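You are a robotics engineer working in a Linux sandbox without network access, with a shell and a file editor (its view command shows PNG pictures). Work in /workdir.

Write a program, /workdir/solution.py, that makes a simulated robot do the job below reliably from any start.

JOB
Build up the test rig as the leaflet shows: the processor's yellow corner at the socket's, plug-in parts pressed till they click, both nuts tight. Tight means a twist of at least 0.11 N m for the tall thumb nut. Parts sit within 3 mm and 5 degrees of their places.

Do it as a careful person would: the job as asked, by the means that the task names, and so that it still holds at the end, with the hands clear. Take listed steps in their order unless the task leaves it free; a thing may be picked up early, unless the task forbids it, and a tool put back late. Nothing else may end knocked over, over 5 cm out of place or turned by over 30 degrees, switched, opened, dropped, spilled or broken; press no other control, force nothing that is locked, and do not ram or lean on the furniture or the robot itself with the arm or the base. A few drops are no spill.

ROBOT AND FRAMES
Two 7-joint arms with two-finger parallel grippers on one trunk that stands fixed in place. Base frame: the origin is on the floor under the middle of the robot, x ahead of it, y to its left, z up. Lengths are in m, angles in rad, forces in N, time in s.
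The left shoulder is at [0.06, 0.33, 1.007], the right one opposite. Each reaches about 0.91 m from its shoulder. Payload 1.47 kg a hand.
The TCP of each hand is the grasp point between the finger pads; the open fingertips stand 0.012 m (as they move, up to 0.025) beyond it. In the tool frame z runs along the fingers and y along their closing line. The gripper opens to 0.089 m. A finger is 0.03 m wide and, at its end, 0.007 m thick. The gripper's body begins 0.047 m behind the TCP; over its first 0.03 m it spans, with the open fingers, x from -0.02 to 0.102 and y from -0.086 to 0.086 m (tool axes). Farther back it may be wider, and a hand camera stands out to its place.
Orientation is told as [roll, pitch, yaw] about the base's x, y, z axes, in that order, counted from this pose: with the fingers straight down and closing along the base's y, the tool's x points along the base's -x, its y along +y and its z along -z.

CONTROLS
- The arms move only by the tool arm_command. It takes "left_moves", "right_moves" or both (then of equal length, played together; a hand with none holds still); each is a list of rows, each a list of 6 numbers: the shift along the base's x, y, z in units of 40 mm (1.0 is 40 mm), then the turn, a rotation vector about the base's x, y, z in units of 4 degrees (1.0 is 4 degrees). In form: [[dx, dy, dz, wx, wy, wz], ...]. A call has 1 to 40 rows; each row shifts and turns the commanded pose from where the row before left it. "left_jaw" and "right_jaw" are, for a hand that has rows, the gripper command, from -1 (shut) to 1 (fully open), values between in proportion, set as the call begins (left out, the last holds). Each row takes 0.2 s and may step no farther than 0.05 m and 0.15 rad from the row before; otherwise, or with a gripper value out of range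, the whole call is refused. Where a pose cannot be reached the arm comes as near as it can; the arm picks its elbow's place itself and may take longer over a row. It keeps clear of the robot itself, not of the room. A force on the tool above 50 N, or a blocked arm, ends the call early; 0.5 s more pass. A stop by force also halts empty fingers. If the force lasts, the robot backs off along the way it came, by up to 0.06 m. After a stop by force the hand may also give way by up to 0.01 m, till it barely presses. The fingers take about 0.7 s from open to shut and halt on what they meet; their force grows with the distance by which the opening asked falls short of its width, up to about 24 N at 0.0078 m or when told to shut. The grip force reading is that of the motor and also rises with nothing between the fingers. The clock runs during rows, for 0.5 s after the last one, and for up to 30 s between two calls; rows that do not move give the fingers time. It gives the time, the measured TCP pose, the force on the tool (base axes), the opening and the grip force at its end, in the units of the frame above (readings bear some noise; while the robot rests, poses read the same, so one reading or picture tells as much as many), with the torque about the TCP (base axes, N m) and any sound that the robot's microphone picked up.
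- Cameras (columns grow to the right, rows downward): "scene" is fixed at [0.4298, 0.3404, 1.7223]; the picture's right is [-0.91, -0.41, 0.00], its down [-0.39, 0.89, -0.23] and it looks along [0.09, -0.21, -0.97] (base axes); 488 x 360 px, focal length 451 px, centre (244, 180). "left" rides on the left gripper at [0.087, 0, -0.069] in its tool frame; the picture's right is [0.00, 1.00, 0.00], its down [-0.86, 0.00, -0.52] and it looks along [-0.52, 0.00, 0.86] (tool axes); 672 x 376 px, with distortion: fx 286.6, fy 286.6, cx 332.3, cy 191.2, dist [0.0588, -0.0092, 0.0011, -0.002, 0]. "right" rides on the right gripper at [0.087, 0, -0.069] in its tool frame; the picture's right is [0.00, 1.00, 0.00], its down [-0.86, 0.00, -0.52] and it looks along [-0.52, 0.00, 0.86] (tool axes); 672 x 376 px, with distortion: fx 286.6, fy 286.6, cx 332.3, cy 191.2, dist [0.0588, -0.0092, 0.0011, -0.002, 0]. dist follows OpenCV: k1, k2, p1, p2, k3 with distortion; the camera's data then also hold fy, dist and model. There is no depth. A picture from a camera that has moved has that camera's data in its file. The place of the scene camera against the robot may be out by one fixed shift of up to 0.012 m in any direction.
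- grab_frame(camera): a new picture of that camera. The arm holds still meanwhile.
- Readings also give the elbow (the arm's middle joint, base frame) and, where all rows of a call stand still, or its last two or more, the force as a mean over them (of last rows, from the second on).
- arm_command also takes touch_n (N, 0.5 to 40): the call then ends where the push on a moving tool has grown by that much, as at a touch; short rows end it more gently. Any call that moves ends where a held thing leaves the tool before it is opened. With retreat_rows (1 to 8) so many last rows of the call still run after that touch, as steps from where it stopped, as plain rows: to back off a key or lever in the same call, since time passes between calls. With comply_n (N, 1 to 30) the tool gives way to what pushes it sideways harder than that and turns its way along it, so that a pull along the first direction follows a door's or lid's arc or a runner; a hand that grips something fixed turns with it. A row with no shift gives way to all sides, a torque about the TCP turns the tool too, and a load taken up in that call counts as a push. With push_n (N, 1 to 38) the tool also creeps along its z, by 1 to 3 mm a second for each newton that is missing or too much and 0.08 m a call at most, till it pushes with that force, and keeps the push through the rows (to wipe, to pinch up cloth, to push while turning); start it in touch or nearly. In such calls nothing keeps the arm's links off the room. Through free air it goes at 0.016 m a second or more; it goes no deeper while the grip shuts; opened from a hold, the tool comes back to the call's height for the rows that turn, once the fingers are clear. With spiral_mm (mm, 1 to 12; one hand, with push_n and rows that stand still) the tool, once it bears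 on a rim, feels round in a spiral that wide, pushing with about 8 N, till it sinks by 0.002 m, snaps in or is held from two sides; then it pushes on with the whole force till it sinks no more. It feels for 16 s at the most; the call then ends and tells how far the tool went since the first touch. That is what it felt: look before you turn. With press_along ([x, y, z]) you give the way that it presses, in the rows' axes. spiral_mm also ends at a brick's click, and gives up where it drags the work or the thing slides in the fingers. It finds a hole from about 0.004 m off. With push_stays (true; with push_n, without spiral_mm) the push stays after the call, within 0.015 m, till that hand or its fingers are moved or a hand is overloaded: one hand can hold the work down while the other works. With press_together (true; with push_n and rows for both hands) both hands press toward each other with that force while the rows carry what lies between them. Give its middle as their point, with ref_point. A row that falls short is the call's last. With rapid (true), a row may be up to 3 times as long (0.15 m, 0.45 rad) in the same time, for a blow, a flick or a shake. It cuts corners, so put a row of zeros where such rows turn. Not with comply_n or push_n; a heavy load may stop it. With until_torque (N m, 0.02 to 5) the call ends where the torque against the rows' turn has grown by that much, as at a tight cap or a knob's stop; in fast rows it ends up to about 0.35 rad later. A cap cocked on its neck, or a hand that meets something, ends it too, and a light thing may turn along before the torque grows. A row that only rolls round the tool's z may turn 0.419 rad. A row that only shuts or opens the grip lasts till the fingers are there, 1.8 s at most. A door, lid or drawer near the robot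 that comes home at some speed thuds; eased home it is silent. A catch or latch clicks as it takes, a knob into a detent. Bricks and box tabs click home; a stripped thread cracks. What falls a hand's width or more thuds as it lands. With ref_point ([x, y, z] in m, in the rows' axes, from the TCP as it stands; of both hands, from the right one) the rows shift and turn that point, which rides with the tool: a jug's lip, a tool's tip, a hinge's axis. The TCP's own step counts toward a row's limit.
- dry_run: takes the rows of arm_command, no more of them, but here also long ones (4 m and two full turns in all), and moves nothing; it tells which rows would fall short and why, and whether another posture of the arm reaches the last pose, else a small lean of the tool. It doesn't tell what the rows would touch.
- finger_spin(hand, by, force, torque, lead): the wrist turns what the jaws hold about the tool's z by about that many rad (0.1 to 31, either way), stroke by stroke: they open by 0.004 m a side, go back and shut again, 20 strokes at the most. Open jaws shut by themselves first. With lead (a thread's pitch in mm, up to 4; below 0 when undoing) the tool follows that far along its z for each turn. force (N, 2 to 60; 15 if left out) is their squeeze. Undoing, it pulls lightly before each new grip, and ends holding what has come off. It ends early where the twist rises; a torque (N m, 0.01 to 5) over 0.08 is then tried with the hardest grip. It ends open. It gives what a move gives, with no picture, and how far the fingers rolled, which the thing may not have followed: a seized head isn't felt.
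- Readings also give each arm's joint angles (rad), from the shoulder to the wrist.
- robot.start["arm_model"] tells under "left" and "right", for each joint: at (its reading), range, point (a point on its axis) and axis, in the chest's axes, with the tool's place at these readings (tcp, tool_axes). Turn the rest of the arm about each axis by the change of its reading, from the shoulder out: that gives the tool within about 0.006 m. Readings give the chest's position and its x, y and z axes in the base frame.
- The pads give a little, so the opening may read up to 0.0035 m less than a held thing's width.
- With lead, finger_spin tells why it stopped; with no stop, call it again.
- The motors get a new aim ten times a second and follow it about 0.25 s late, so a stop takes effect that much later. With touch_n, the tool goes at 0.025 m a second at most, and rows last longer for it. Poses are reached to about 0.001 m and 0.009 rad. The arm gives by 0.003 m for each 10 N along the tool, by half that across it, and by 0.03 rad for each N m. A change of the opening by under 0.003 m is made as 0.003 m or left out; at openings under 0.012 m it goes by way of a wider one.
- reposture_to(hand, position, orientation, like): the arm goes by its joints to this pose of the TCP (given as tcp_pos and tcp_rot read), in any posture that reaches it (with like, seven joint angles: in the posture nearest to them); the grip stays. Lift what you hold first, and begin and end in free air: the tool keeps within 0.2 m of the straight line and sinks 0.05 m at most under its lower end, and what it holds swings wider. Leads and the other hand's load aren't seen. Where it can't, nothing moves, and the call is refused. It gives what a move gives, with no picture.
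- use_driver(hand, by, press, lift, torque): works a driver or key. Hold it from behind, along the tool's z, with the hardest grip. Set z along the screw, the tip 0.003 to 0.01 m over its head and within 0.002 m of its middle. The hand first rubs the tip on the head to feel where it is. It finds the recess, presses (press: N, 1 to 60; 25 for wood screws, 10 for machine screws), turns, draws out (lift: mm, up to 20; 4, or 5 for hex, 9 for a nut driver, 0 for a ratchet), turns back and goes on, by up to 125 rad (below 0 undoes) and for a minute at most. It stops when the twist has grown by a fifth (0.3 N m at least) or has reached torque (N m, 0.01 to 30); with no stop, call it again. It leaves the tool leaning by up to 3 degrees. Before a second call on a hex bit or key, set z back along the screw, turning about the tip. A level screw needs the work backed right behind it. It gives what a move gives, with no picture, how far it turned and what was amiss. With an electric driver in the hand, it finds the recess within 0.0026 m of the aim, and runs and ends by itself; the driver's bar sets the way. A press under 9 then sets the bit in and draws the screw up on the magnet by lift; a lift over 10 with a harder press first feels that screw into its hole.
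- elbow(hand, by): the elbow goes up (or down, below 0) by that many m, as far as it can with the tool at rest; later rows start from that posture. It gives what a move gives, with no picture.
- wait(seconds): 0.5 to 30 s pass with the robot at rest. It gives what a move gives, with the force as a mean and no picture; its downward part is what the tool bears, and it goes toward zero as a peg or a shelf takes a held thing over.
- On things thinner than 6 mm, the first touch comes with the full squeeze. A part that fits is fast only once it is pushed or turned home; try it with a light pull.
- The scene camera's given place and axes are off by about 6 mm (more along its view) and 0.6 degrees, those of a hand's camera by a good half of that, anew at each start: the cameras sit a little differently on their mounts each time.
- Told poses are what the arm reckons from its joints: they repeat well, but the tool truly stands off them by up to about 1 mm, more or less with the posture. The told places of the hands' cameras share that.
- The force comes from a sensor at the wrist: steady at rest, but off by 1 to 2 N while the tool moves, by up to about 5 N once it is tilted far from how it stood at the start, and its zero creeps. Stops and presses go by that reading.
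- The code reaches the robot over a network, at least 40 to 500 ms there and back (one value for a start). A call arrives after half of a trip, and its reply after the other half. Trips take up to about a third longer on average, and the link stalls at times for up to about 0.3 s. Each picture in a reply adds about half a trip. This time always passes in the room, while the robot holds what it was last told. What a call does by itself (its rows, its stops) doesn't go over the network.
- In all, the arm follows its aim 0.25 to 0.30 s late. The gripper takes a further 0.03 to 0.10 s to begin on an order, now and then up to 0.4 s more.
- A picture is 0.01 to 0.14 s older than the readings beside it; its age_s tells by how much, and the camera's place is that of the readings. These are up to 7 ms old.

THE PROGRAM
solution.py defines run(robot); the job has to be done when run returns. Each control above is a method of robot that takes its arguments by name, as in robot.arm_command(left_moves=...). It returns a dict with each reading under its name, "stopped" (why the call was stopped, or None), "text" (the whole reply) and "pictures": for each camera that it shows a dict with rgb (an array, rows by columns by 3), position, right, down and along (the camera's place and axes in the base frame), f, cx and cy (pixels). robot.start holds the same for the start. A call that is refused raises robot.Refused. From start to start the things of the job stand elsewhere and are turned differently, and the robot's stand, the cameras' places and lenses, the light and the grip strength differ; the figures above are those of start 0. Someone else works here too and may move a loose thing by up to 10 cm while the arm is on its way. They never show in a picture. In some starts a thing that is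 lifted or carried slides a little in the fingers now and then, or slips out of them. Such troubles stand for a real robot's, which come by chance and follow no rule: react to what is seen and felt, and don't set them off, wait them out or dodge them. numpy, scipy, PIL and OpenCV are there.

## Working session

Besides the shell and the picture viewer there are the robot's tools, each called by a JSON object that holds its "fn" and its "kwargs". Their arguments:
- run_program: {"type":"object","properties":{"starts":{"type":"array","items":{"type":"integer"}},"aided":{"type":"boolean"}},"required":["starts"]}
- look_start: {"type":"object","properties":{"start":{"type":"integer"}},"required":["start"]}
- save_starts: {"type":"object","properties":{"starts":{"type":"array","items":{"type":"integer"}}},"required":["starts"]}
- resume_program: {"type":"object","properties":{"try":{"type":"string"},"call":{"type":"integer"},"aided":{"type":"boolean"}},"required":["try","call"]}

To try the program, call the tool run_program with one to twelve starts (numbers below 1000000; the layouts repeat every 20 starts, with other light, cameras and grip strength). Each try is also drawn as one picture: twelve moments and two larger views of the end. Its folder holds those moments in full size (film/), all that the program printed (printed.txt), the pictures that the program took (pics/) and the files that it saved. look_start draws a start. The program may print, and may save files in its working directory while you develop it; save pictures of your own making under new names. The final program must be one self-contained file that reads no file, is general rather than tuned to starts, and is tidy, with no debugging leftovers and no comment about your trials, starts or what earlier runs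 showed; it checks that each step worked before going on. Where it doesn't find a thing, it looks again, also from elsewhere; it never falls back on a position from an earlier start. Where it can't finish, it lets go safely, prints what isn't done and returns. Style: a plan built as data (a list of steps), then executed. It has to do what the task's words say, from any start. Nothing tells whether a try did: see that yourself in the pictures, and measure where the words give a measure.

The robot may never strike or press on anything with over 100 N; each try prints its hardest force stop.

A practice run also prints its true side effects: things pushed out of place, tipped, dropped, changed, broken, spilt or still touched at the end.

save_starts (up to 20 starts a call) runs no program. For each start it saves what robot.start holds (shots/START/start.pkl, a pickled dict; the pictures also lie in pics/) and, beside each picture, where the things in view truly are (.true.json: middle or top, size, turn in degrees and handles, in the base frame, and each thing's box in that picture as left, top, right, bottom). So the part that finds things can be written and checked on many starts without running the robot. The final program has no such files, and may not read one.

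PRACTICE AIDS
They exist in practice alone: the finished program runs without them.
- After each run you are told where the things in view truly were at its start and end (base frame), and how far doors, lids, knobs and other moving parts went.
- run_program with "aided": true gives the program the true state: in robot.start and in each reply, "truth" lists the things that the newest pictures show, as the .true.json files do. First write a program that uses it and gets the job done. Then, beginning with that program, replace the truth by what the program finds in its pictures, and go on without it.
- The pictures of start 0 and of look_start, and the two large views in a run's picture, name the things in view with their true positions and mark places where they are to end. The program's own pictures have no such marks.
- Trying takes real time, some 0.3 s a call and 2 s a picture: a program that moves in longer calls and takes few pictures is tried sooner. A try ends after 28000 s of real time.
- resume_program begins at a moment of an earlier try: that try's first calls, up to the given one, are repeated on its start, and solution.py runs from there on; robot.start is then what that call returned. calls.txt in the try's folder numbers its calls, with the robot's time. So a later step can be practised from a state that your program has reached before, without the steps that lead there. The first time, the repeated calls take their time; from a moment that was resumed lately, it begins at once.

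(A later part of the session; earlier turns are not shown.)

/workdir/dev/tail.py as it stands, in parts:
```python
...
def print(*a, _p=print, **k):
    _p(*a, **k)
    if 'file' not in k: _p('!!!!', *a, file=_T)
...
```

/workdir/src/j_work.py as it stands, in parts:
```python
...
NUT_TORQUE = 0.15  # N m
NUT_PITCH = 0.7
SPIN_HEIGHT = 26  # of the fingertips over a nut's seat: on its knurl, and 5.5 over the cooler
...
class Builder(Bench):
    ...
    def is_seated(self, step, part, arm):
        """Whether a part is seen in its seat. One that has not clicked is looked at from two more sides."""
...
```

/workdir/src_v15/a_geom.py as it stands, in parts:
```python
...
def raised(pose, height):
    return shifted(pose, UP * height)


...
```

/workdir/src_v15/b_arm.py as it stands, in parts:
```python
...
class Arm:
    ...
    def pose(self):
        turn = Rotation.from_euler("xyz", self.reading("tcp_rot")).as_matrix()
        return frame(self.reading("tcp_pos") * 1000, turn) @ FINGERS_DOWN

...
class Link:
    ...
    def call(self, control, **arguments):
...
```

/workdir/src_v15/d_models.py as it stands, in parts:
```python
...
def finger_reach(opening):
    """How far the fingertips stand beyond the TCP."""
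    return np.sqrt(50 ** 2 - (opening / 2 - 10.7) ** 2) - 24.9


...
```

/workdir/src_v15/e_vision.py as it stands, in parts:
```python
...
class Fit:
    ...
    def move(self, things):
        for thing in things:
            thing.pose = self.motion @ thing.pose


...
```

{"fn": "resume_program", "kwargs": {"try": "031_start41", "call": 194, "aided": true}}

```text
start 41: the program ran to its end; ended at 516 s after 28 calls; force stops 0; side effects: rig nut0 is still touched; picture: runs/032_start41/film.png
truly, at the start (base frame, m): test rig middle [0.465, -0.035, 0.76], turned -90.0 degrees; test processor middle [0.31, -0.186, 0.76], turned -92.0 degrees; processor cooler middle [0.407, -0.24, 0.752], turned 102.0 degrees; memory module middle [0.433, 0.181, 0.765], turned -177.0 degrees; memory module middle [0.475, 0.183, 0.765], turned -177.0 degrees; graphics card middle [0.568, 0.187, 0.783], turned -87.0 degrees; network card middle [0.514, 0.218, 0.778], turned -87.0 degrees; flash drive middle [0.522, 0.138, 0.788], turned -87.0 degrees; round beeper middle [0.332, 0.22, 0.758], turned -87.0 degrees; start module middle [0.335, 0.14, 0.759], turned -87.0 degrees; code display middle [0.379, 0.222, 0.765], turned -87.0 degrees; clock module middle [0.383, 0.142, 0.765], turned -87.0 degrees; square heat sink middle [0.498, -0.213, 0.747], turned 92.0 degrees; long heat sink middle [0.629, -0.093, 0.746], turned 45.0 degrees; tall thumb nut middle [0.288, -0.236, 0.764], turned 88.0 degrees; tall thumb nut middle [0.324, -0.273, 0.764], turned 88.0 degrees
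truly, at the end (base frame, m): test rig middle [0.465, -0.035, 0.76], turned -90.0 degrees; processor cooler middle [0.429, -0.023, 0.779], turned 90.0 degrees; memory module middle [0.433, 0.181, 0.765], turned -177.0 degrees; memory module middle [0.475, 0.183, 0.765], turned -177.0 degrees; graphics card middle [0.568, 0.187, 0.783], turned -87.0 degrees; network card middle [0.514, 0.218, 0.778], turned -87.0 degrees; flash drive middle [0.522, 0.138, 0.788], turned -87.0 degrees; round beeper middle [0.332, 0.22, 0.758], turned -87.0 degrees; start module middle [0.335, 0.14, 0.759], turned -87.0 degrees; code display middle [0.379, 0.222, 0.765], turned -87.0 degrees; clock module middle [0.383, 0.142, 0.765], turned -87.0 degrees; square heat sink middle [0.52, -0.057, 0.767], turned 90.0 degrees; long heat sink middle [0.48, -0.023, 0.769], turned 90.0 degrees; tall thumb nut middle [0.429, 0.019, 0.787], turned 108.0 degrees; cooler fan middle [0.297, 0.011, 0.746], turned -15.0 degrees; card holder middle [0.453, 0.182, 0.748], turned -87.0 degrees
open 0.01 [116.0] []
0 1.632 0.09 [116.0] | 1 1.613 0.07 [116.0] | 2 1.594 0.12 [115.0] | 3 1.578 0.09 [114.0] | 4 1.562 0.09 [114.0] | 5 1.541 0.12 [113.0] | 6 1.526 0.11 [112.0] | 7 1.51 0.09 [111.0] | 8 1.496 0.16 [111.0] | 9 1.47 0.13 [110.0] | 10 1.456 0.15 [109.0] | 11 1.44 0.1 [108.0] |
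```

```bash
cd /workdir && cat > solution.py <<'E'
import numpy as np
def run(robot):
    s = robot.start
    h = min(("left", "right"), key=lambda h: s[h + "_tcp_pos"][2])
    def yaw():
        return [t["yaw"] for t in robot.grab_frame(camera=h).get("truth", []) if "tall" in t["name"] and t["centre"][2] > 0.78][0]
    def cmd(rows, **k):
        r = robot.arm_command(**{h + "_moves": [[0, 0, 0, 0, 0, w] for w in rows]}, **k)
        for l in r["text"].split("\n"):
            if "heard" in l or "stopped" in l: print(l)
        return r
    def tq(n=6): return np.array([robot.wait(seconds=0.5)[h + "_wrist_torque"][2] for _ in range(n)])
    t = tq(12); t0 = t.mean()
    print("open", t, yaw())
    cmd([0], **{h + "_jaw": -1}); print("shut", (tq() - t0).round(2), yaw())
    for k in range(20):
        r = cmd([-0.25] * (2 if k < 5 else 6))
        t = tq() - t0
        print(k, r[h + "_tcp_rot"][2], round(r[h + "_wrist_torque"][2] - t0, 2), t[:3].mean().round(3), t[3:].mean().round(3), yaw())
E
```

```text
(no output)
```

{"fn": "resume_program", "kwargs": {"try": "031_start41", "call": 194, "aided": true}}

```text
start 41: the program ran to its end; ended at 692 s after 181 calls; force stops 0; side effects: rig nut0 is still touched; picture: runs/033_start41/film.png
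truly, at the start (base frame, m): test rig middle [0.465, -0.035, 0.76], turned -90.0 degrees; test processor middle [0.31, -0.186, 0.76], turned -92.0 degrees; processor cooler middle [0.407, -0.24, 0.752], turned 102.0 degrees; memory module middle [0.433, 0.181, 0.765], turned -177.0 degrees; memory module middle [0.475, 0.183, 0.765], turned -177.0 degrees; graphics card middle [0.568, 0.187, 0.783], turned -87.0 degrees; network card middle [0.514, 0.218, 0.778], turned -87.0 degrees; flash drive middle [0.522, 0.138, 0.788], turned -87.0 degrees; round beeper middle [0.332, 0.22, 0.758], turned -87.0 degrees; start module middle [0.335, 0.14, 0.759], turned -87.0 degrees; code display middle [0.379, 0.222, 0.765], turned -87.0 degrees; clock module middle [0.383, 0.142, 0.765], turned -87.0 degrees; square heat sink middle [0.498, -0.213, 0.747], turned 92.0 degrees; long heat sink middle [0.629, -0.093, 0.746], turned 45.0 degrees; tall thumb nut middle [0.288, -0.236, 0.764], turned 88.0 degrees; tall thumb nut middle [0.324, -0.273, 0.764], turned 88.0 degrees
truly, at the end (base frame, m): test rig middle [0.465, -0.035, 0.76], turned -90.0 degrees; processor cooler middle [0.429, -0.023, 0.779], turned 90.0 degrees; memory module middle [0.433, 0.181, 0.765], turned -177.0 degrees; memory module middle [0.475, 0.183, 0.765], turned -177.0 degrees; graphics card middle [0.568, 0.187, 0.783], turned -87.0 degrees; network card middle [0.514, 0.218, 0.778], turned -87.0 degrees; flash drive middle [0.522, 0.138, 0.788], turned -87.0 degrees; round beeper middle [0.332, 0.22, 0.758], turned -87.0 degrees; start module middle [0.335, 0.14, 0.759], turned -87.0 degrees; code display middle [0.379, 0.222, 0.765], turned -87.0 degrees; clock module middle [0.383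, 0.142, 0.765], turned -87.0 degrees; square heat sink middle [0.52, -0.057, 0.767], turned 90.0 degrees; long heat sink middle [0.48, -0.023, 0.769], turned 90.0 degrees; tall thumb nut middle [0.429, 0.019, 0.787], turned 101.0 degrees; tall thumb nut middle [0.324, -0.273, 0.764], turned 88.0 degrees; cooler fan middle [0.297, 0.011, 0.746], turned -15.0 degrees
open [0.   0.01 0.   0.01 0.   0.   0.01 0.   0.01 0.01 0.   0.  ] 116.0
shut [ 0.01 -0.01 -0.01 -0.   -0.01 -0.01] 116.0
0 1.614 0.11 0.049 0.042 116.0
1 1.578 0.12 0.053 0.056 114.0
2 1.548 0.15 0.036 0.029 113.0
3 1.508 0.19 0.046 0.056 111.0
4 1.478 0.2 0.072 0.056 110.0
5 1.374 0.24 0.096 0.092 105.0
6 1.269 0.2 0.082 0.086 104.0
7 1.156 0.17 0.082 0.062 104.0
8 1.051 0.12 0.082 0.062 103.0
9 0.95 0.08 -0.004 0.009 103.0
10 0.845 0.05 0.002 -0.008 103.0
11 0.735 -0.01 -0.008 -0.047 103.0
12 0.634 0.09 0.046 0.026 103.0
13 0.533 0.23 0.102 0.096 102.0
14 0.426 0.22 0.093 0.079 102.0
15 0.323 0.15 0.086 0.073 101.0
16 0.216 0.12 0.079 0.062 101.0
17 0.108 0.06 0.023 0.009 101.0
18 0.017 0.02 -0.014 -0.034 101.0
19 0.014 -0.06 -0.044 -0.041 101.0
```

```bash
cd /workdir; cat mk.sh; grep -n "NUT_TORQUE\|SPIN_HEIGHT\|def tighten\|finger_spin" -r src/; wc -l src/*
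```

```text
#!/bin/bash
# usage: mk.sh [until] [state.pkl] | mk.sh final
cd /workdir
if [ "$1" = final ]; then cat src/*.py | grep -v '^ *note(' > solution.py; else
( cat src/*.py; sed "s#@UNTIL@#${1:-99}#; s#@STATE@#$2#" dev/tail.py ) > solution.py; fi
python -m py_compile solution.py && wc -l solution.py
src/j_work.py:4:NUT_TORQUE = 0.15  # N m
src/j_work.py:6:SPIN_HEIGHT = 26  # of the fingertips over a nut's seat: on its knurl, and 5.5 over the cooler
src/j_work.py:343:    def tighten(self, arm, seat):
src/j_work.py:346:            stopped = self.link.call("finger_spin", hand=arm.side, by=11, force=15, torque=NUT_TORQUE, lead=NUT_PITCH)["stopped"]
src/j_work.py:348:            sunk = seat[2, 3] + SPIN_HEIGHT + finger_reach(arm.opening) - arm.pose[2, 3]
   122 src/a_geom.py
   216 src/b_arm.py
    91 src/c_shapes.py
   127 src/d_models.py
   191 src/e_vision.py
    89 src/f_search.py
   235 src/f_stray.py
    78 src/g_plan.py
   213 src/h_grasp.py
   219 src/h_pinch.py
   267 src/i_bench.py
   437 src/j_work.py
  2285 total
```

```bash
cd /workdir; cat solution.py; cat src/j_work.py
```

```text
import numpy as np
def run(robot):
    s = robot.start
    h = min(("left", "right"), key=lambda h: s[h + "_tcp_pos"][2])
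    def yaw():
        return [t["yaw"] for t in robot.grab_frame(camera=h).get("truth", []) if "tall" in t["name"] and t["centre"][2] > 0.78][0]
    def cmd(rows, **k):
        r = robot.arm_command(**{h + "_moves": [[0, 0, 0, 0, 0, w] for w in rows]}, **k)
        for l in r["text"].split("\n"):
            if "heard" in l or "stopped" in l: print(l)
        return r
    def tq(n=6): return np.array([robot.wait(seconds=0.5)[h + "_wrist_torque"][2] for _ in range(n)])
    t = tq(12); t0 = t.mean()
    print("open", t, yaw())
    cmd([0], **{h + "_jaw": -1}); print("shut", (tq() - t0).round(2), yaw())
    for k in range(20):
        r = cmd([-0.25] * (2 if k < 5 else 6))
        t = tq() - t0
        print(k, r[h + "_tcp_rot"][2], round(r[h + "_wrist_torque"][2] - t0, 2), t[:3].mean().round(3), t[3:].mean().round(3), yaw())
# ---------------------------------------------------------------- the work

ATTEMPTS = 14
NUT_TORQUE = 0.15  # N m
NUT_PITCH = 0.7
SPIN_HEIGHT = 26  # of the fingertips over a nut's seat: on its knurl, and 5.5 over the cooler
PLUG_FORCE = 20  # N
STUCK_WEIGHT = 2.3  # N; no part weighs as much


def grips(route):
    return max(0.5, route.width - max(4, route.width / 7)) < route.arm.opening < route.width + 2


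def in_tool(part, route):
    """A part's pose in a hand that has just closed on it; the pads centre and align it."""
    off = untwist(inverse(route.arm.pose) @ part.pose @ route.grip)
    return twist(off * (1, 0, 1, 0, 1, 0)) @ inverse(route.grip)


def present_route(part):
    """The grip in which a part is held now."""
    arm = part.on
    return Route(0, inverse(part.in_tool), arm.opening, min(arm.opening + 8, FULL_OPENING), arm=arm)


class Builder(Bench):
    # ------------------------------------------------------------ planning

    def route_by_holds(self, step, part):
        """A route by the part's own holds, to the seat or into an upright stand, and the action that it ends with."""
        obstacles = [*self.besides(part), self.easel]
        if route := by_holds(part, step, self.arms, obstacles, to_seat(step, self.rig)):
            return route, self.install
        if step.store == "table":
            return by_holds(part, step, self.arms, obstacles, to_table(part.shape, at(), self.room())), self.set_down
        return None, None

    def route_to_seat(self, step, part, routes, arms):
        """The best of some pinches that leads to the seat, in one hand or by way of the other."""
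        obstacles = [*self.besides(part), self.easel]
        route = by_pinches(part, routes, arms, obstacles, to_seat(step, self.rig))
        if cost_of(route) < 4:
            return route
        onward = seatings(part, step, [arm.other for arm in arms], self.rig, obstacles)
        return min(route, by_handover(part, routes, onward, obstacles, self.easel), key=cost_of)

    def route_to_table(self, step, part, routes, arms):
        """The best of some pinches that leads to a free spot, upright if it can be, else lying."""
        obstacles, room = [*self.besides(part), self.easel], self.room()
        restings = [frame(axes=levelled(part)[:3, :3]), *Locator.FACES[2:]]
        restings = [at()] + restings if step.stands else [resting for resting in restings if resting[2, 2] < 0.5]
        if isinstance(part.on, Arm):
            restings.append(frame(axes=(FINGERS_DOWN @ part.in_tool)[:3, :3]))
        for resting in restings:
            if route := by_pinches(part, routes, arms, obstacles, to_table(part.shape, resting, room)):
                return route
        return None

    def moves_for(self, step, part):
        """The moves, as (action, route), that bring a part to its seat or at least to a better place on the table."""
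        held, route = isinstance(part.on, Arm), None
        if step.fixing == "drop" and not held and len(part.misses) < 2 and (route := drag(part, step.seats(self.rig)[0], self.arms)):
            return [(self.coax, route)]
        if not held and len(part.misses) < 2:
            route, last = self.route_by_holds(step, part)
        if not route and (held or len(part.misses) < 5):
            choice = ([present_route(part)], [part.on]) if held else (pinches(part, step, self.besides(part)), self.arms)
            route, last = self.route_to_seat(step, part, *choice) if part.setbacks < 3 else None, self.install
            if not route:
                route, last = self.route_to_table(step, part, *choice), self.set_down
        if not route and held:
            raise Impasse("there is no way to move it")
        if not route:
            if part.on is None and (route := shove(part, self.arms, [*self.besides(part), self.easel])):
                return [(self.push_aside, route)]
            part.on, part.lost, part.misses = None, True, ()
            raise Trouble("it offers no grip")
        moves = [(self.hand_over, route), (last, route.onward)] if route.onward else [(last, route)]
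        return moves if held else [(self.take, route), *moves]

    # ------------------------------------------------------------ taking

    def sight(self, part, arm, wide=False):
        """Refines the pose of a part that is about to be taken. One in a pocket sits where the pocket is."""
        view = self.look(arm)
        if part.stray:
            self.follow(part, view)
            return
        self.track(self.base_of(part), view, wide)
        if part.on is not None:
            tilt = 2 if part.on.shape is HOLDER else 0.05
            seen = fit([part], [view], self.besides(part), (0.7, 0.7, 0.05, tilt, tilt, 1), part.pose, reaches=(7, 4, 2))
            if seen.quality < 0.3:
                part.on, part.lost, part.stray = None, True, True
                raise Trouble("it is not in its place")
            if part.on.shape is not HOLDER:
                seen.move([part])
        elif part.pose[2, 2] < 0.9:
            turn = at(*part.middle) @ turned(z=180) @ at(*-part.middle)
            as_is, about = [fit(moved([part], motion), [view], self.besides(part), (2, 2, 0.3, 0.01, 0.01, 3), reaches=(4, 2))
                            for motion in (np.eye(4), turn)]
            if about.quality > as_is.quality + 0.03:
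                part.pose = about.motion @ turn @ part.pose

    def follow(self, part, view):
        """Refines the place and heading of a stray part by one more view, unless the fingers hide it."""
        others = self.besides(part)
        if len(Edges(view, part, others, 2).points) < 65:
            return
        part.views = [*part.views, view]
        fit([part], part.views, others, (2, 2, 2, 0.01, 0.01, 4), reaches=(4, 2)).move([part])
        seen = fit([part], [view], others, (1.5, 1.5, 0.2, 0.01, 0.01, 1.5), reaches=(5, 2))
        if seen.quality < 0.25:
            part.lost = True
            raise Trouble("it is not where it was")
        seen.move([part])

    def take(self, step, part, route):
        arm, planned, tool = route.arm, Thing(part.name, part.shape, part.pose), part.pose @ route.grip
        back = unit(UP - tool[2, 1] * tool[:3, 1])  # upward, along the pads
        over = (part.vertices @ back).max() - (fingers(tool, 20)[0].vertices @ back).min()
        self.travel(arm, overhead(arm, shifted(tool, back * (over + 15))))
        arm.grip(route.opening)
        for height in (over + 15, over + 4, 0):
            self.sight(part, arm, wide=height > 0)
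            if length(part.middle - planned.middle) > 8 or angle_between(part.pose, planned.pose) > 12:
                raise Trouble("it lies otherwise than planned")
            try:
                if height:
                    arm.approach(shifted(part.pose @ route.grip, back * height), back)
                else:
                    self.reach_down(part.pose @ route.grip, route, back)
                    self.lift(part, route)
            except Trouble:
                part.misses, part.lost = (*part.misses, route.grip), part.stray
                arm.grip(route.opening)
                arm.move(shifted(arm.pose, back * (over + 15)), 10)
                self.take_stock()
                raise

    @staticmethod
    def reach_down(tool, route, back):
        """Brings the open fingers round a part; for a thin one they find the ground by touch."""
        arm = route.arm
        if route.grounded:
            advance = max(0, finger_reach(route.width) - finger_reach(route.opening))
            short = arm.feel(shifted(tool, 3 * back), back=back) + 3
            if short < 4.5:
                short = arm.feel(shifted(tool, -(2.5 + advance) * back), 2, 1, back) - 2.5
                arm.move(shifted(arm.aim, (advance + 0.1) * back))
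        else:
            short = arm.feel(tool, back=back)
        note("short", short)
        if short > 2.5 + route.grounded:
            raise Trouble("the fingers met something on the way to it")

    @staticmethod
    def lift(part, route):
        arm, unloaded = route.arm, route.arm.reading("force")
        arm.grip(0)
        if not grips(route):
            raise Trouble("the fingers did not close on it")
        held, down = in_tool(part, route), arm.pose
        arm.move(raised(down, 9), 3)
        note("lifted", arm.reading("force") - unloaded)
        if unloaded[2] - arm.reading("force")[2] > STUCK_WEIGHT:
            arm.feel(down)
            raise Trouble("it did not come up")
        part.on, part.in_tool, part.stray, part.views = arm, held, False, ()

    def push_aside(self, step, part, route):
        arm, tool, way = route.arm, part.pose @ route.grip, gap(part.pose, route.target)[0]
        self.travel(arm, overhead(arm, tool))
        arm.grip(0)
        self.sight(part, arm, wide=True)
        tool, part.lost, part.stray, part.misses = part.pose @ route.grip, True, True, ()
        arm.approach(raised(tool, 4))
        arm.feel(raised(tool, -2), 2, 1)
        arm.move(raised(arm.pose, 0.8))
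        short = arm.feel(shifted(arm.aim, way), 4, back=-unit(way))
        note("pushed", length(way) - short)
        arm.move(shifted(arm.pose, -5 * unit(way) + 2 * UP))
        part.pose = shifted(part.pose, way - short * unit(way))

    def coax(self, step, part, route):
        """Draws a flat part that rides on its rim into the seat, with the fingertips on its top."""
        arm, tool, way = route.arm, part.pose @ route.grip, gap(part.pose, route.target)[0] * (1, 1, 0)
        self.travel(arm, overhead(arm, tool))
        arm.grip(0)
        part.lost, part.misses = True, (*part.misses, route.grip)
        arm.approach(raised(tool, 6))
        arm.feel(raised(tool, -3), 2, 1)
        arm.push(2.5, rows_between(arm.pose, shifted(arm.pose, way + 2 * unit(way)), 0.3))
        arm.move(raised(arm.pose, 30), 10)

    # ------------------------------------------------------------ from hand to hand

    def bring(self, part, target):
        self.travel(part.on, overhead(part.on, target @ inverse(part.in_tool), [Thing(part.name, part.shape, target)]))
        self.in_hand(part.on)

    @staticmethod
    def come_near(arm, goal):
        """Brings the idle arm in from its own side, ending with a straight move."""
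        aside = shifted(goal, (0, 90 * arm.outward, 0))
        arm.swing_to(aside if arm.reaches(aside) else goal)
        arm.move(goal)

    def measure(self, part, views):
        """Finds how a part sits in the fingers from the other hand's views, and puts it where that hand sees it."""
        arm, own = part.on, self.look(part.on)
        hand, tips = fingers(arm.pose, arm.opening), arm.pose @ at(z=finger_reach(arm.opening) - 6)
        seen = fit(hand[:2], views, [part, *hand[2:]], (1.5, 1.5, 1.5, 0.2, 0.2, 0.2), tips, reaches=(5, 3, 2))
        seen.move([part, own, *hand, *own.fingers])
        tool, tips, results = seen.motion @ arm.pose, seen.motion @ tips, []
        for shift, turn in ((0, 0), (5, 0), (0, -12), (0, 12), (0, -28), (0, 28)):
            motion = tips @ at(z=shift) @ turned(y=turn) @ inverse(tips)
            seen = fit(moved([part], motion), [*views, own], hand, (3, 1, 3, 3, 8, 3), tips, reaches=(7, 4, 2))
            results.append((seen.quality - 0.03 * bool(shift or turn), seen.motion @ motion @ part.pose))
        quality, pose = max(results, key=lambda result: result[0])
        note("measured", quality, _d(untwist(inverse(tips) @ pose @ inverse(part.pose) @ tips)))
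        if quality < 0.35:
            raise Trouble("it does not sit in the fingers as it should")
        part.pose, part.in_tool = pose, inverse(tool) @ pose

    def inspect(self, part):
        """Shows a held part to the other hand's camera, in case it has slid in the fingers."""
        arm, viewer, views = part.on, part.on.other, []
        self.travel(arm, at(430, 0, MEETING_HEIGHT) @ turned(x=-90 * arm.outward) @ FINGERS_DOWN)
        self.in_hand(arm)
        viewer.grip(FULL_OPENING)
        for tilt in (90, 35):
            tool = turned(x=-tilt * viewer.outward) @ tool_pose((0, 0, 0), 90 * viewer.outward)
            ray = (tool @ CAMERA_MOUNT)[:3, :3] @ (0, -0.2, 1) * (150 + 0.45 * length(part.shape.high - part.shape.low))
            tool = shifted(tool, part.middle - ray - (tool @ CAMERA_MOUNT)[:3, 3])
            viewer.move(tool) if views else self.come_near(viewer, tool)
            views.append(viewer.look())
        viewer.move(shifted(viewer.pose, (0, 100 * viewer.outward, 30)))
        self.measure(part, views)

    def hand_over(self, step, part, route):
        onward, taker, views = route.onward, route.onward.arm, []

        def room(offset):
            return Hands([replace(onward, grip=onward.grip @ offset)]).gaps(Hands([present_route(part)]))[0]

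        self.bring(part, route.target)
        taker.grip(onward.opening)
        waiting = part.pose @ onward.grip @ at(z=-STANDOFF)
        self.come_near(taker, waiting)
        offsets = [at(yaw=50), at(yaw=-50), at(y=50), at(y=-50), at(x=-50), at(x=50)]
        offsets = [offset for offset in offsets if taker.is_near(waiting @ offset) and room(at(z=-STANDOFF) @ offset) > 12]
        for offset in (*offsets[:2], at()):
            taker.move(waiting @ offset)
            views.append(taker.look())
        self.measure(part, views)
        note("room", room(at()))
        if room(at()) < 0:
            raise Trouble("the hands are in each other's way")
        tool = part.pose @ onward.grip
        try:
            taker.move(tool @ at(z=-45))
            if taker.feel(tool, back=-tool[:3, 2]) > 2.5:
                raise Trouble("the hands met")
            taker.grip(0)
            if not grips(onward):
                raise Trouble("the other hand did not get hold of it")
            part.on, part.in_tool = taker, in_tool(part, onward)
        finally:
            leaving = route if part.on is taker else onward
            leaving.arm.grip(leaving.opening)
            leaving.arm.move(leaving.arm.pose @ at(z=-STANDOFF), 12)

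    # ------------------------------------------------------------ putting

    def let_go(self, part, opening, base):
        arm = part.on
        self.in_hand(arm)
        arm.grip(opening)
        part.on = base
        arm.move(raised(arm.pose, 45), 15)

    def set_down(self, step, part, route):
        arm = part.on
        self.bring(part, route.target)
        goal = route.target @ inverse(part.in_tool)
        if arm.feel(raised(goal, 4)) > 8:
            self.take_stock()
            raise Trouble("the place on the table is not free")
        arm.feel(raised(goal, -4), 2, 1)
        self.let_go(part, route.release, None)
        if step.store == "table" and part.pose[2, 2] > 0.9:
            part.pose = levelled(part)
        else:
            part.lost = part.stray = True

    def install(self, step, part, route):
        arm, seat = part.on, frame(step.seat[:3, 3], (inverse(self.rig.pose) @ route.target)[:3, :3])

        def goal(height):
            return self.rig.pose @ raised(seat, height) @ inverse(part.in_tool)

        def height():
            return arm.pose[2, 3] - goal(0)[2, 3]

        self.bring(part, self.rig.pose @ seat)
        for room in (25, 10):
            self.track(self.rig, self.look(arm), wide=True)
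            arm.approach(goal(step.lead_in + room))
        self.track(self.rig, self.look(arm))
        if arm.feel(goal(step.lead_in + 4)) < 1.5:
            arm.settle(goal(step.lead_in + 4), part.in_tool[:3, 3])
        clicks = self.link.clicks
        arm.feel(goal(-3), 2.5, 1.5)
        note("touch", height(), arm.reading("force"))
        if step.fixing != "drop" and height() > step.lead_in - (3.2 if step.fixing == "screw" else 1.5):
            arm.push(8, spiral_mm=3)
            note("spiral", height())
        if step.fixing == "plug" and not self.press_home(arm, clicks):
            arm.move(raised(arm.pose, 25), 5)
            self.inspect(part)
            raise Trouble("it did not click home")
        tight = step.fixing != "screw" or self.tighten(arm, self.rig.pose @ seat)
        note("pressed", height())
        self.let_go(part, route.release, self.rig)
        part.pose = self.rig.pose @ seat
        if not (tight and self.is_seated(step, part, arm)):
            part.on, part.lost, part.stray = None, True, True
            raise Trouble("it is not in its seat")

    def press_home(self, arm, clicks):
        for attempt in range(3):
            if attempt:
                arm.wiggle()
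                note("wiggled")
            arm.push(PLUG_FORCE + 2 * attempt)
            if self.link.clicks > clicks:
                break
        arm.push(1.5, (STILL,) * 5)
        return self.link.clicks > clicks

    def tighten(self, arm, seat):
        """Spins a nut down. The hand sinks as it turns, and a twist counts only while the fingers are clear of the cooler."""
        for _ in range(10):
            stopped = self.link.call("finger_spin", hand=arm.side, by=11, force=15, torque=NUT_TORQUE, lead=NUT_PITCH)["stopped"]
            arm.aim = arm.pose
            sunk = seat[2, 3] + SPIN_HEIGHT + finger_reach(arm.opening) - arm.pose[2, 3]
            if stopped and sunk < 3:
                return "torque asked" in stopped
            arm.move(raised(arm.pose, sunk))
        return False

    def is_seated(self, step, part, arm):
        """Whether a part is seen in its seat. One that has not clicked is looked at from two more sides."""
        views = [self.look(arm)]
        self.track(self.rig, views[0])
        if step.fixing == "plug" and fit([part], views, self.besides(part), (0.7, 0.7, 1.5, 2, 2, 2)).quality > 0.3:
            return True
        yaw = heading(arm.pose @ FINGERS_DOWN)
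        views += self.look_round(arm, part.middle[:2], (yaw + 120, yaw - 120))
        seen = fit([part], views, self.besides(part), (2, 2, 2, 4, 4, 4), reaches=(7, 4, 2))
        note("seated", seen.quality, _d(seen.change))
        shift, tilt = (1.5, 2.3) if step.fixing == "drop" else (2.2, 3.5)
        return seen.quality > 0.35 and length(seen.change[:3]) < shift and length(seen.change[3:5]) < tilt * DEG

    # ------------------------------------------------------------ the steps

    def update(self, step, part):
        """Makes sure that it is known where the rig and a part are."""
        if isinstance(part.on, Arm):
            part.on.grip(0)
            self.in_hand(part.on)
            if part.on.opening < 0.5:
                part.on, part.lost, part.stray = None, True, True
        if not isinstance(part.on, Arm):
            part.setbacks = 0
        for base in (self.rig, self.base_of(part)):
            if base.lost and not base.stray and not self.find_again(base):
                if base is not part:
                    raise Trouble(f"the {base.name} cannot be found")
                part.stray = True
        if part.lost:
            self.recover(step, part)

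    def recover(self, step, part):
        """Finds a lost part, which may also have fallen flat on the table, back into its pocket or into its seat."""
        store = self.stores.get(step.store)
        homes = [(self.rig, seat) for seat in step.seats(self.rig)] + ([(store, store.pose @ step.stored)] if store else [])
        self.locate(part, [pose for _, pose in homes])
        for base, pose in homes:
            tolerances = (2, 8) if base.shape is HOLDER else (1.5, 2.5)
            if is_close(part.pose, pose, *tolerances) and (base is store or step.fixing in ("drop", "lay")):
                part.on, part.pose, part.stray = base, pose, False
        if part.stray and not store and np.abs(part.vertices - apply(levelled(part), part.shape.vertices)).max() < 2:
            part.pose, part.stray = levelled(part), False

    def carry_out(self, step):
        part = self.parts[step.name]
        for _ in range(ATTEMPTS):
            try:
                self.update(step, part)
                for action, route in self.moves_for(step, part) if part.on is not self.rig else ():
                    action(step, part, route)
            except Trouble as trouble:
                print(f"{step.name}: {trouble}")
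                part.setbacks += 1
            if part.on is self.rig:
                return
        raise Impasse(f"{ATTEMPTS} attempts failed")

    def withdraw(self, step):
        """Lays the step's part down if it is still held, and takes both hands away."""
        part = self.parts[step.name]
        if isinstance(part.on, Arm):
            arm, held = part.on, present_route(part)
            if route := self.route_to_table(step, part, [held], [arm]):
                self.bring(part, route.target)
            arm.feel(raised(arm.pose, TABLE_Z - arm.pose[2, 3]), step=10)
            self.let_go(part, held.opening, None)
        for arm in self.arms:
            self.park(arm)


def run(robot):
    builder, step = Builder(robot), PLAN[0]
    try:
        builder.get_bearings()
        for step in PLAN:
            builder.carry_out(step)
    except (Trouble, Impasse) as reason:
        undone = [later.name for later in PLAN if builder.parts[later.name].on is not builder.rig]
        print(f"Stopped at the {step.name}: {reason}. Not done: {', '.join(undone)}.")
    try:
        builder.withdraw(step)
    except Trouble as trouble:
        print(f"The hands could not be taken away: {trouble}.")
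```

```bash
cd /workdir; ls -d */ | head -50; ls runs 2>/dev/null | tail -5; d=$(find . -maxdepth 3 -name "031_start41*" | head -3); echo $d; for x in $d; do sed -n 185,200p $x/calls.txt | cut -c1-260; done
```

```text
__pycache__/
dev/
pics/
runs/
shots/
src/
src_v10/
src_v11pre/
src_v12/
src_v13/
src_v14/
src_v15/
src_v8/
start0/
v/
031_start41
031_start44
031_start54
032_start41
033_start41
./runs/031_start41
185 337.2 s arm_command
186 338.3 s arm_command
187 340.6 s arm_command
188 379.0 s finger_spin
189 380.1 s arm_command
190 419.3 s finger_spin
191 420.4 s arm_command
192 466.9 s finger_spin
193 468.0 s arm_command
194 493.9 s finger_spin
195 495.3 s arm_command
196 496.8 s arm_command
197 496.9 s grab_frame
198 498.5 s arm_command
199 501.6 s reposture_to
200 501.7 s grab_frame
```

```bash
cd /workdir; cat > solution.py <<'E'
import numpy as np
def run(robot):
    s = robot.start
    print(s["text"][-700:])
    h = min(("left", "right"), key=lambda h: s[h + "_tcp_pos"][2])
    def yaw():
        return [(t["yaw"], t["centre"][2]) for t in robot.grab_frame(camera=h).get("truth", []) if "tall" in t["name"] and t["centre"][2] > 0.78]
    print(yaw())
    for T in (0.11, 0.15, 0.17, 0.19, 0.21, 0.23, 0.26, 0.3):
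        r = robot.finger_spin(hand=h, by=2, force=15, torque=T, lead=0.7)
        print(T, r["stopped"], "|", [l for l in r["text"].split("\n") if "roll" in l or "heard" in l], yaw(), r[h + "_tcp_pos"][2], r["time"])
E
```

```text
(no output)
```

{"fn": "resume_program", "kwargs": {"try": "031_start41", "call": 194, "aided": true}}

```text
start 41: the program ran to its end; ended at 599 s after 17 calls; force stops 0; side effects: none; picture: runs/034_start41/film.png
truly, at the start (base frame, m): test rig middle [0.465, -0.035, 0.76], turned -90.0 degrees; test processor middle [0.31, -0.186, 0.76], turned -92.0 degrees; processor cooler middle [0.407, -0.24, 0.752], turned 102.0 degrees; memory module middle [0.433, 0.181, 0.765], turned -177.0 degrees; memory module middle [0.475, 0.183, 0.765], turned -177.0 degrees; graphics card middle [0.568, 0.187, 0.783], turned -87.0 degrees; network card middle [0.514, 0.218, 0.778], turned -87.0 degrees; flash drive middle [0.522, 0.138, 0.788], turned -87.0 degrees; round beeper middle [0.332, 0.22, 0.758], turned -87.0 degrees; start module middle [0.335, 0.14, 0.759], turned -87.0 degrees; code display middle [0.379, 0.222, 0.765], turned -87.0 degrees; clock module middle [0.383, 0.142, 0.765], turned -87.0 degrees; square heat sink middle [0.498, -0.213, 0.747], turned 92.0 degrees; long heat sink middle [0.629, -0.093, 0.746], turned 45.0 degrees; tall thumb nut middle [0.288, -0.236, 0.764], turned 88.0 degrees; tall thumb nut middle [0.324, -0.273, 0.764], turned 88.0 degrees
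truly, at the end (base frame, m): test rig middle [0.465, -0.035, 0.76], turned -90.0 degrees; processor cooler middle [0.429, -0.023, 0.779], turned 90.0 degrees; memory module middle [0.433, 0.181, 0.765], turned -177.0 degrees; memory module middle [0.475, 0.183, 0.765], turned -177.0 degrees; graphics card middle [0.568, 0.187, 0.783], turned -87.0 degrees; network card middle [0.514, 0.218, 0.778], turned -87.0 degrees; flash drive middle [0.522, 0.138, 0.788], turned -87.0 degrees; round beeper middle [0.332, 0.22, 0.758], turned -87.0 degrees; start module middle [0.335, 0.14, 0.759], turned -87.0 degrees; code display middle [0.379, 0.222, 0.765], turned -87.0 degrees; clock module middle [0.383, 0.142, 0.765], turned -87.0 degrees; square heat sink middle [0.52, -0.057, 0.767], turned 90.0 degrees; long heat sink middle [0.48, -0.023, 0.769], turned 90.0 degrees; tall thumb nut middle [0.429, 0.019, 0.787], turned 103.0 degrees; cooler fan middle [0.297, 0.011, 0.746], turned -15.0 degrees; card holder middle [0.453, 0.182, 0.748], turned -87.0 degrees
: [0.01, -0.01, -0.01]
left_width: 0.0199
left_grasp_force: 0.1
left_joint angles: [-0.496, -0.581, -0.01, 2.47, -0.003, 1.251, 1.063]
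left_elbow: [-0.0431, 0.2749, 1.2811]
right_tcp_pos: [0.428, 0.0206, 0.8194]
right_tcp_rot: [0.021, 0.014, 1.648]
right_force: [-0.4, 0.6, -0.1]
right_mean force: [-0.37, 0.61, 0.02]
right_wrist_torque: [-0.11, -0.05, 0.0]
right_width: 0.0279
right_grasp_force: 0.2
right_joint angles: [1.218, 0.386, -0.483, 2.04, 0.25, 0.798, 2.08]
right_elbow: [0.1361, -0.1948, 1.261]
chest position: [-0.0, 0.0, 1.0069]
chest axes: [[1.0, 0.0, 0.0], [0.0, 1.0, 0.0], [0.0, 0.0, 1.0]]
fingers rolled: 5.131
strokes: 4
stopped: the twist at the wrist rose to the torque asked for
[(116.0, 0.787)]
0.11 the twist at the wrist rose to the torque asked for | ['fingers rolled: 0.017'] [(115.0, 0.787)] 0.8194 505.5
0.15 the twist at the wrist rose to the torque asked for | ['fingers rolled: 0.017'] [(111.0, 0.787)] 0.8194 516.8
0.17 the twist at the wrist rose to the torque asked for | ['fingers rolled: 0.017'] [(108.0, 0.787)] 0.8194 528.1
0.19 the twist at the wrist rose to the torque asked for | ['fingers rolled: 0.017'] [(106.0, 0.787)] 0.8194 539.2
0.21 the twist at the wrist rose to the torque asked for | ['fingers rolled: 0.017'] [(105.0, 0.787)] 0.8196 549.9
0.23 the twist at the wrist rose to the torque asked for | ['fingers rolled: 0.681'] [(104.0, 0.787)] 0.8194 564.2
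0.26 the twist at the wrist rose to the torque asked for | ['fingers rolled: 0.419'] [(104.0, 0.787)] 0.8193 583.8
0.3 None | ['fingers rolled: 2.007'] [(103.0, 0.787)] 0.8191 599.1
```

```bash
cd /workdir; cat dev/ed.py; cat > /tmp/e.py <<'E'
import sys; sys.path.insert(0,'dev')
p='src/j_work.py'
s=open(p).read()
s=s.replace('''NUT_TORQUE = 0.15  # N m
''','''NUT_TORQUE = 0.15  # N m; the twist that ends a nut's run down its thread
LAST_TORQUE = 0.19  # N m; a nut settles after the first stop, so it is drawn up once more
''')
old=s[s.index('    def tighten(self, arm, seat):'):s.index('    def is_seated(')]
new='''    def spin(self, arm, by, torque):
        stopped = self.link.call("finger_spin", hand=arm.side, by=by, force=15, torque=torque, lead=NUT_PITCH)["stopped"]
        arm.aim = arm.pose
        return stopped

    def tighten(self, arm, seat):
        """Spins a nut down. The hand sinks as it turns, and a twist counts only while the fingers are clear of the cooler."""
        for _ in range(10):
            stopped = self.spin(arm, 11, NUT_TORQUE)
            sunk = seat[2, 3] + SPIN_HEIGHT + finger_reach(arm.opening) - arm.pose[2, 3]
            if stopped and sunk < 3:
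                self.spin(arm, 0.6, LAST_TORQUE)
                return "torque asked" in stopped
            arm.move(raised(arm.pose, sunk))
        return False

'''
s=s.replace(old,new)
open(p,'w').write(s)
E
python /tmp/e.py; ./mk.sh 6; cat dev/tail.py; cat dev/nz.py
```

```text
def sub(f,*pairs):
    f='/workdir/'+f;s=open(f).read()
    for a,b in zip(pairs[::2],pairs[1::2]):
        assert s.count(a)==1,(f,s.count(a),a);s=s.replace(a,b)
    open(f,'w').write(s)
def between(f,a,b,new):
    f='/workdir/'+f;s=open(f).read();i=s.index(a);j=s.index(b,i+1) if b else len(s)
    open(f,'w').write(s[:i]+new+s[j:])
2390 solution.py


# ======== dev tail
import pickle as _pk, time as _tm, sys as _sys, os as _os, traceback as _tb
np.set_printoptions(suppress=True, precision=2, linewidth=200)
_T = open('trace.txt', 'w', buffering=1); _N = [0, 0]; _B = [None]; _FITS = []; _Q = [0]
def note(*a): print('   *', *[round(x, 2) if isinstance(x, float) else x for x in a], file=_T)
def _d(six): return np.r_[six[:3], six[3:] / DEG]
class _Rob:
    def __init__(s, r): s.r = r; s.start = r.start; s.Refused = r.Refused
    def __getattr__(s, n):
        if n.startswith('__') or n == 'r': raise AttributeError(n)
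        def f(**k):
            try: rep = getattr(s.r, n)(**k)
            except s.r.Refused as e:
                print('REFUSED', n, e, file=_T); raise
            _N[0] += 1
            if n == 'grab_frame':
                _N[1] += 1; p = rep['pictures'][k['camera']]; p['n'] = _N[0]
                cv2.imwrite(f'p{_N[0]}.png', p['rgb'][..., ::-1], [cv2.IMWRITE_PNG_COMPRESSION, 1])
                print(_N[0], 'pic', k['camera'], *[(t['centre'], t.get('yaw'), t.get('tilt')) for t in rep.get('truth', []) if _B[0] and _B[0] in t['name']], file=_T); return rep
            h = k.get('hand') or ('left' if 'left_moves' in k else 'right')
            o = {a: (round(b, 2) if isinstance(b, float) else b) for a, b in k.items() if not a.endswith('moves') and a not in ('hand', 'position', 'orientation', 'like', 'press_along')}
            extra = ' | '.join(l for l in rep['text'].split('\n') if not l.startswith(('time', 'left_', 'right_', 'chest', 'left joints', 'right joints', 'stops so')) and l.strip())
            print(_N[0], f"{rep['time']:.0f}s", n[:4], h[0], o or '', np.array(rep[h + '_tcp_pos']) * 1000, 'F', np.array(rep[h + '_force']), 'w', round(rep[h + '_width'] * 1000, 1), extra[:400], file=_T)
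            return rep
        return f
_vi = View.__init__
def _vinit(s, picture, *a):
    _vi(s, picture, *a); s.meta = ({k: v for k, v in picture.items() if k != 'rgb'}, a)
View.__init__ = _vinit
_fit = fit
def fit(things, views, others, spread, about=None, reaches=(6, 3, 2)):
    t = _tm.process_time(); r = _fit(things, views, others, spread, about, reaches)
    who = _sys._getframe(1).f_code.co_name
    if who != 'search' and not _Q[0]:
        sh = {id(v): k for k, v in globals().items() if isinstance(v, Shape)}
        _FITS.append(dict(who=who, things=[(x.name, sh[id(x.shape)], x.pose) for x in things], others=[(x.name, sh[id(x.shape)], x.pose) for x in others], views=[(v.meta, v.pose) for v in views], spread=spread, about=about, reaches=reaches, motion=r.motion))
        print(f'     fit#{len(_FITS) - 1} {who} {things[0].name} q{r.quality:.2f} n{r.count}', _d(r.change), f'{_tm.process_time() - t:.1f}s', file=_T)
    return r
_search = search
def search(things, *a, **k):
    r = _search(things, *a, **k); print('     search', things[0].name, round(r[0], 2), r[1] is not None and (r[1][:2, 3], round(heading(r[1]))), file=_T); return r
_mf = Builder.moves_for
def _moves(s, step, part):
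    t = _tm.process_time(); M = _mf(s, step, part)
    print('     route', *[a.__name__ for a, r in M], *[(r.arm.side[0], round(r.cost, 1), 'w%.1f/%.1f' % (r.width, r.opening), 'g' * int(r.grounded), 'slant', round(np.arccos(-(part.pose @ r.grip)[2, 2].clip(-1, 1)) / DEG), round(np.arccos(-(r.target @ r.grip)[2, 2].clip(-1, 1)) / DEG), r.grip[:3, 3].round(), r.grip[:3, 2].round(1)) for r in (M[0][1], M[0][1].onward) if r], f'{_tm.process_time() - t:.1f}s', file=_T); return M
Builder.moves_for = _moves
_lf = Locator.find
def _lfind(s, last):
    t = _tm.process_time(); _Q[0] = 1
    try: r = _lf(s, last)
    finally: _Q[0] = 0
    sh = {id(v): k for k, v in globals().items() if isinstance(v, Shape)}
    _FITS.append(dict(who='locate', things=[('part', sh[id(s.shape)], r.pose)], others=[(x.name, sh[id(x.shape)], x.pose) for x in s.others], views=[(v.meta, v.pose) for v in s.views], last=last, corner=s.corner, homes=s.homes, motion=np.eye(4)))
    print(f'     * locate#{len(_FITS) - 1} q{r.quality:.2f} s{r.score:.0f}', apply(r.pose, s.shape.middle), 'tilt', round(np.arccos(r.pose[2, 2].clip(-1, 1)) / DEG), f'{_tm.process_time() - t:.1f}s', file=_T); return r
Locator.find = _lfind
_cal = calibrate
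def calibrate(arm, *a):
    _cal(arm, *a); note('mount', arm.side, _d(untwist(inverse(CAMERA_MOUNT) @ arm.mount)))
class _P(_pk.Pickler):
    def persistent_id(s, o):
        if isinstance(o, Shape): return next(k for k, v in globals().items() if v is o)
        if isinstance(o, _Rob): return 'ROBOT'
        if isinstance(o, type) and globals().get(o.__name__) is o: return o.__name__
class _U(_pk.Unpickler):
    def persistent_load(s, k): return globals()[k]
def _save(b, name):
    for t in b.things: t.views = ()
    keep = [(v, v.image) for v in b.overviews]
    for v, im in keep: v.image = im.astype(np.float16)
    rep = b.link.reply; b.link.reply = {k: v for k, v in rep.items() if k != 'pictures'}
    with open(name, 'wb') as f: _P(f).dump((b, _N[0]))
    b.link.reply = rep
    for v, im in keep: v.image = im
_co = Builder.carry_out
def _carry(s, step):
    k = [x.name for x in PLAN].index(step.name)
    if k < _FROM: return True
    if k >= _UNTIL: raise Impasse('until')
    if k == 0: note('easel', s.easel.pose[:2, 3], heading(s.easel.pose), 'rig', s.rig.pose[:2, 3], [a.balance for a in s.arms], [k for k in s.link.reply if not k.startswith(('left', 'right'))])
    _B[0] = dict(processor='test processor', cooler='processor cooler').get(step.name, step.name.replace('first ', '').replace('second ', ''))
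    print(f'==== {k} {step.name} (call {_N[0]})', file=_T); _save(s, f'state{k}.pkl'); return _co(s, step)
Builder.carry_out = _carry
_run = run; _FROM = 0; _UNTIL = int('@UNTIL@'); _STATE = '@STATE@'
def print(*a, _p=print, **k):
    _p(*a, **k)
    if 'file' not in k: _p('!!!!', *a, file=_T)
def run(robot):
    global ROBOT, _FROM
    ROBOT = _Rob(robot)
    if _STATE:
        b, _N[0] = _U(open(_STATE, 'rb')).load(); _FROM = int(_STATE.split('state')[-1][:-4])
        for v in b.overviews: v.image = v.image.astype(np.float32)
        b.arms[0].other, b.arms[1].other = b.arms[::-1]; b.table_corner = b.rig.middle[:2] - (225, 310); b.stores = {t.name: t for t in b.things[1:3]}
        Builder.__init__ = lambda s, r: s.__dict__.update(b.__dict__); Builder.get_bearings = lambda s: None
    try: _run(ROBOT)
    except Exception: print(_tb.format_exc()[-900:])
    finally: _pk.dump(_FITS, open('fits.pkl', 'wb')); print('cpu', round(_tm.process_time()))
import glob,re,sys
for f in sorted(sum((glob.glob(f'/workdir/runs/{p}*/trace.txt') for p in sys.argv[1:]),[])):
    L=open(f).read().split('\n');out=None
    for i,l in enumerate(L):
        if l.startswith('====') :
            if out: print(f.split('/')[-2],*out)
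            out=[l[5:6]] if 'nut' in l else None
        if out is None: continue
        m=re.search(r'\* (touch|spiral|pressed) ([-0-9.]+)',l)
        if m:
            z=next(re.search(r'\[ *([-0-9. ]+)\] F',x) for x in L[i::-1] if '] F' in x).group(1).split()
            out.append(f'{m.group(1)[:2]} {m.group(2)}'+(f' z{z[2]}' if m.group(1)!='pressed' else ''));xy=[float(a) for a in z[:2]] if m.group(1)!='pressed' else xy
        if ' fing ' in l:
            z=[float(a) for a in re.search(r'\[ *([-0-9. ]+)\] F',l).group(1).split()]
            out.append(f"| {z[2]} d{((z[0]-xy[0])**2+(z[1]-xy[1])**2)**.5:.1f} r{float(re.search(r'rolled: ([-0-9.]+)',l).group(1)):.1f}/{re.search(r'strokes: ([0-9]+)',l).group(1)}"+('T' if 'torque asked' in l else '?' if 'stopped' in l else ''))
        m=re.search(r'\* seated ([0-9.]+) \[(.*)\]',l)
        if m: out.append('dz '+m.group(2).split()[2])
```

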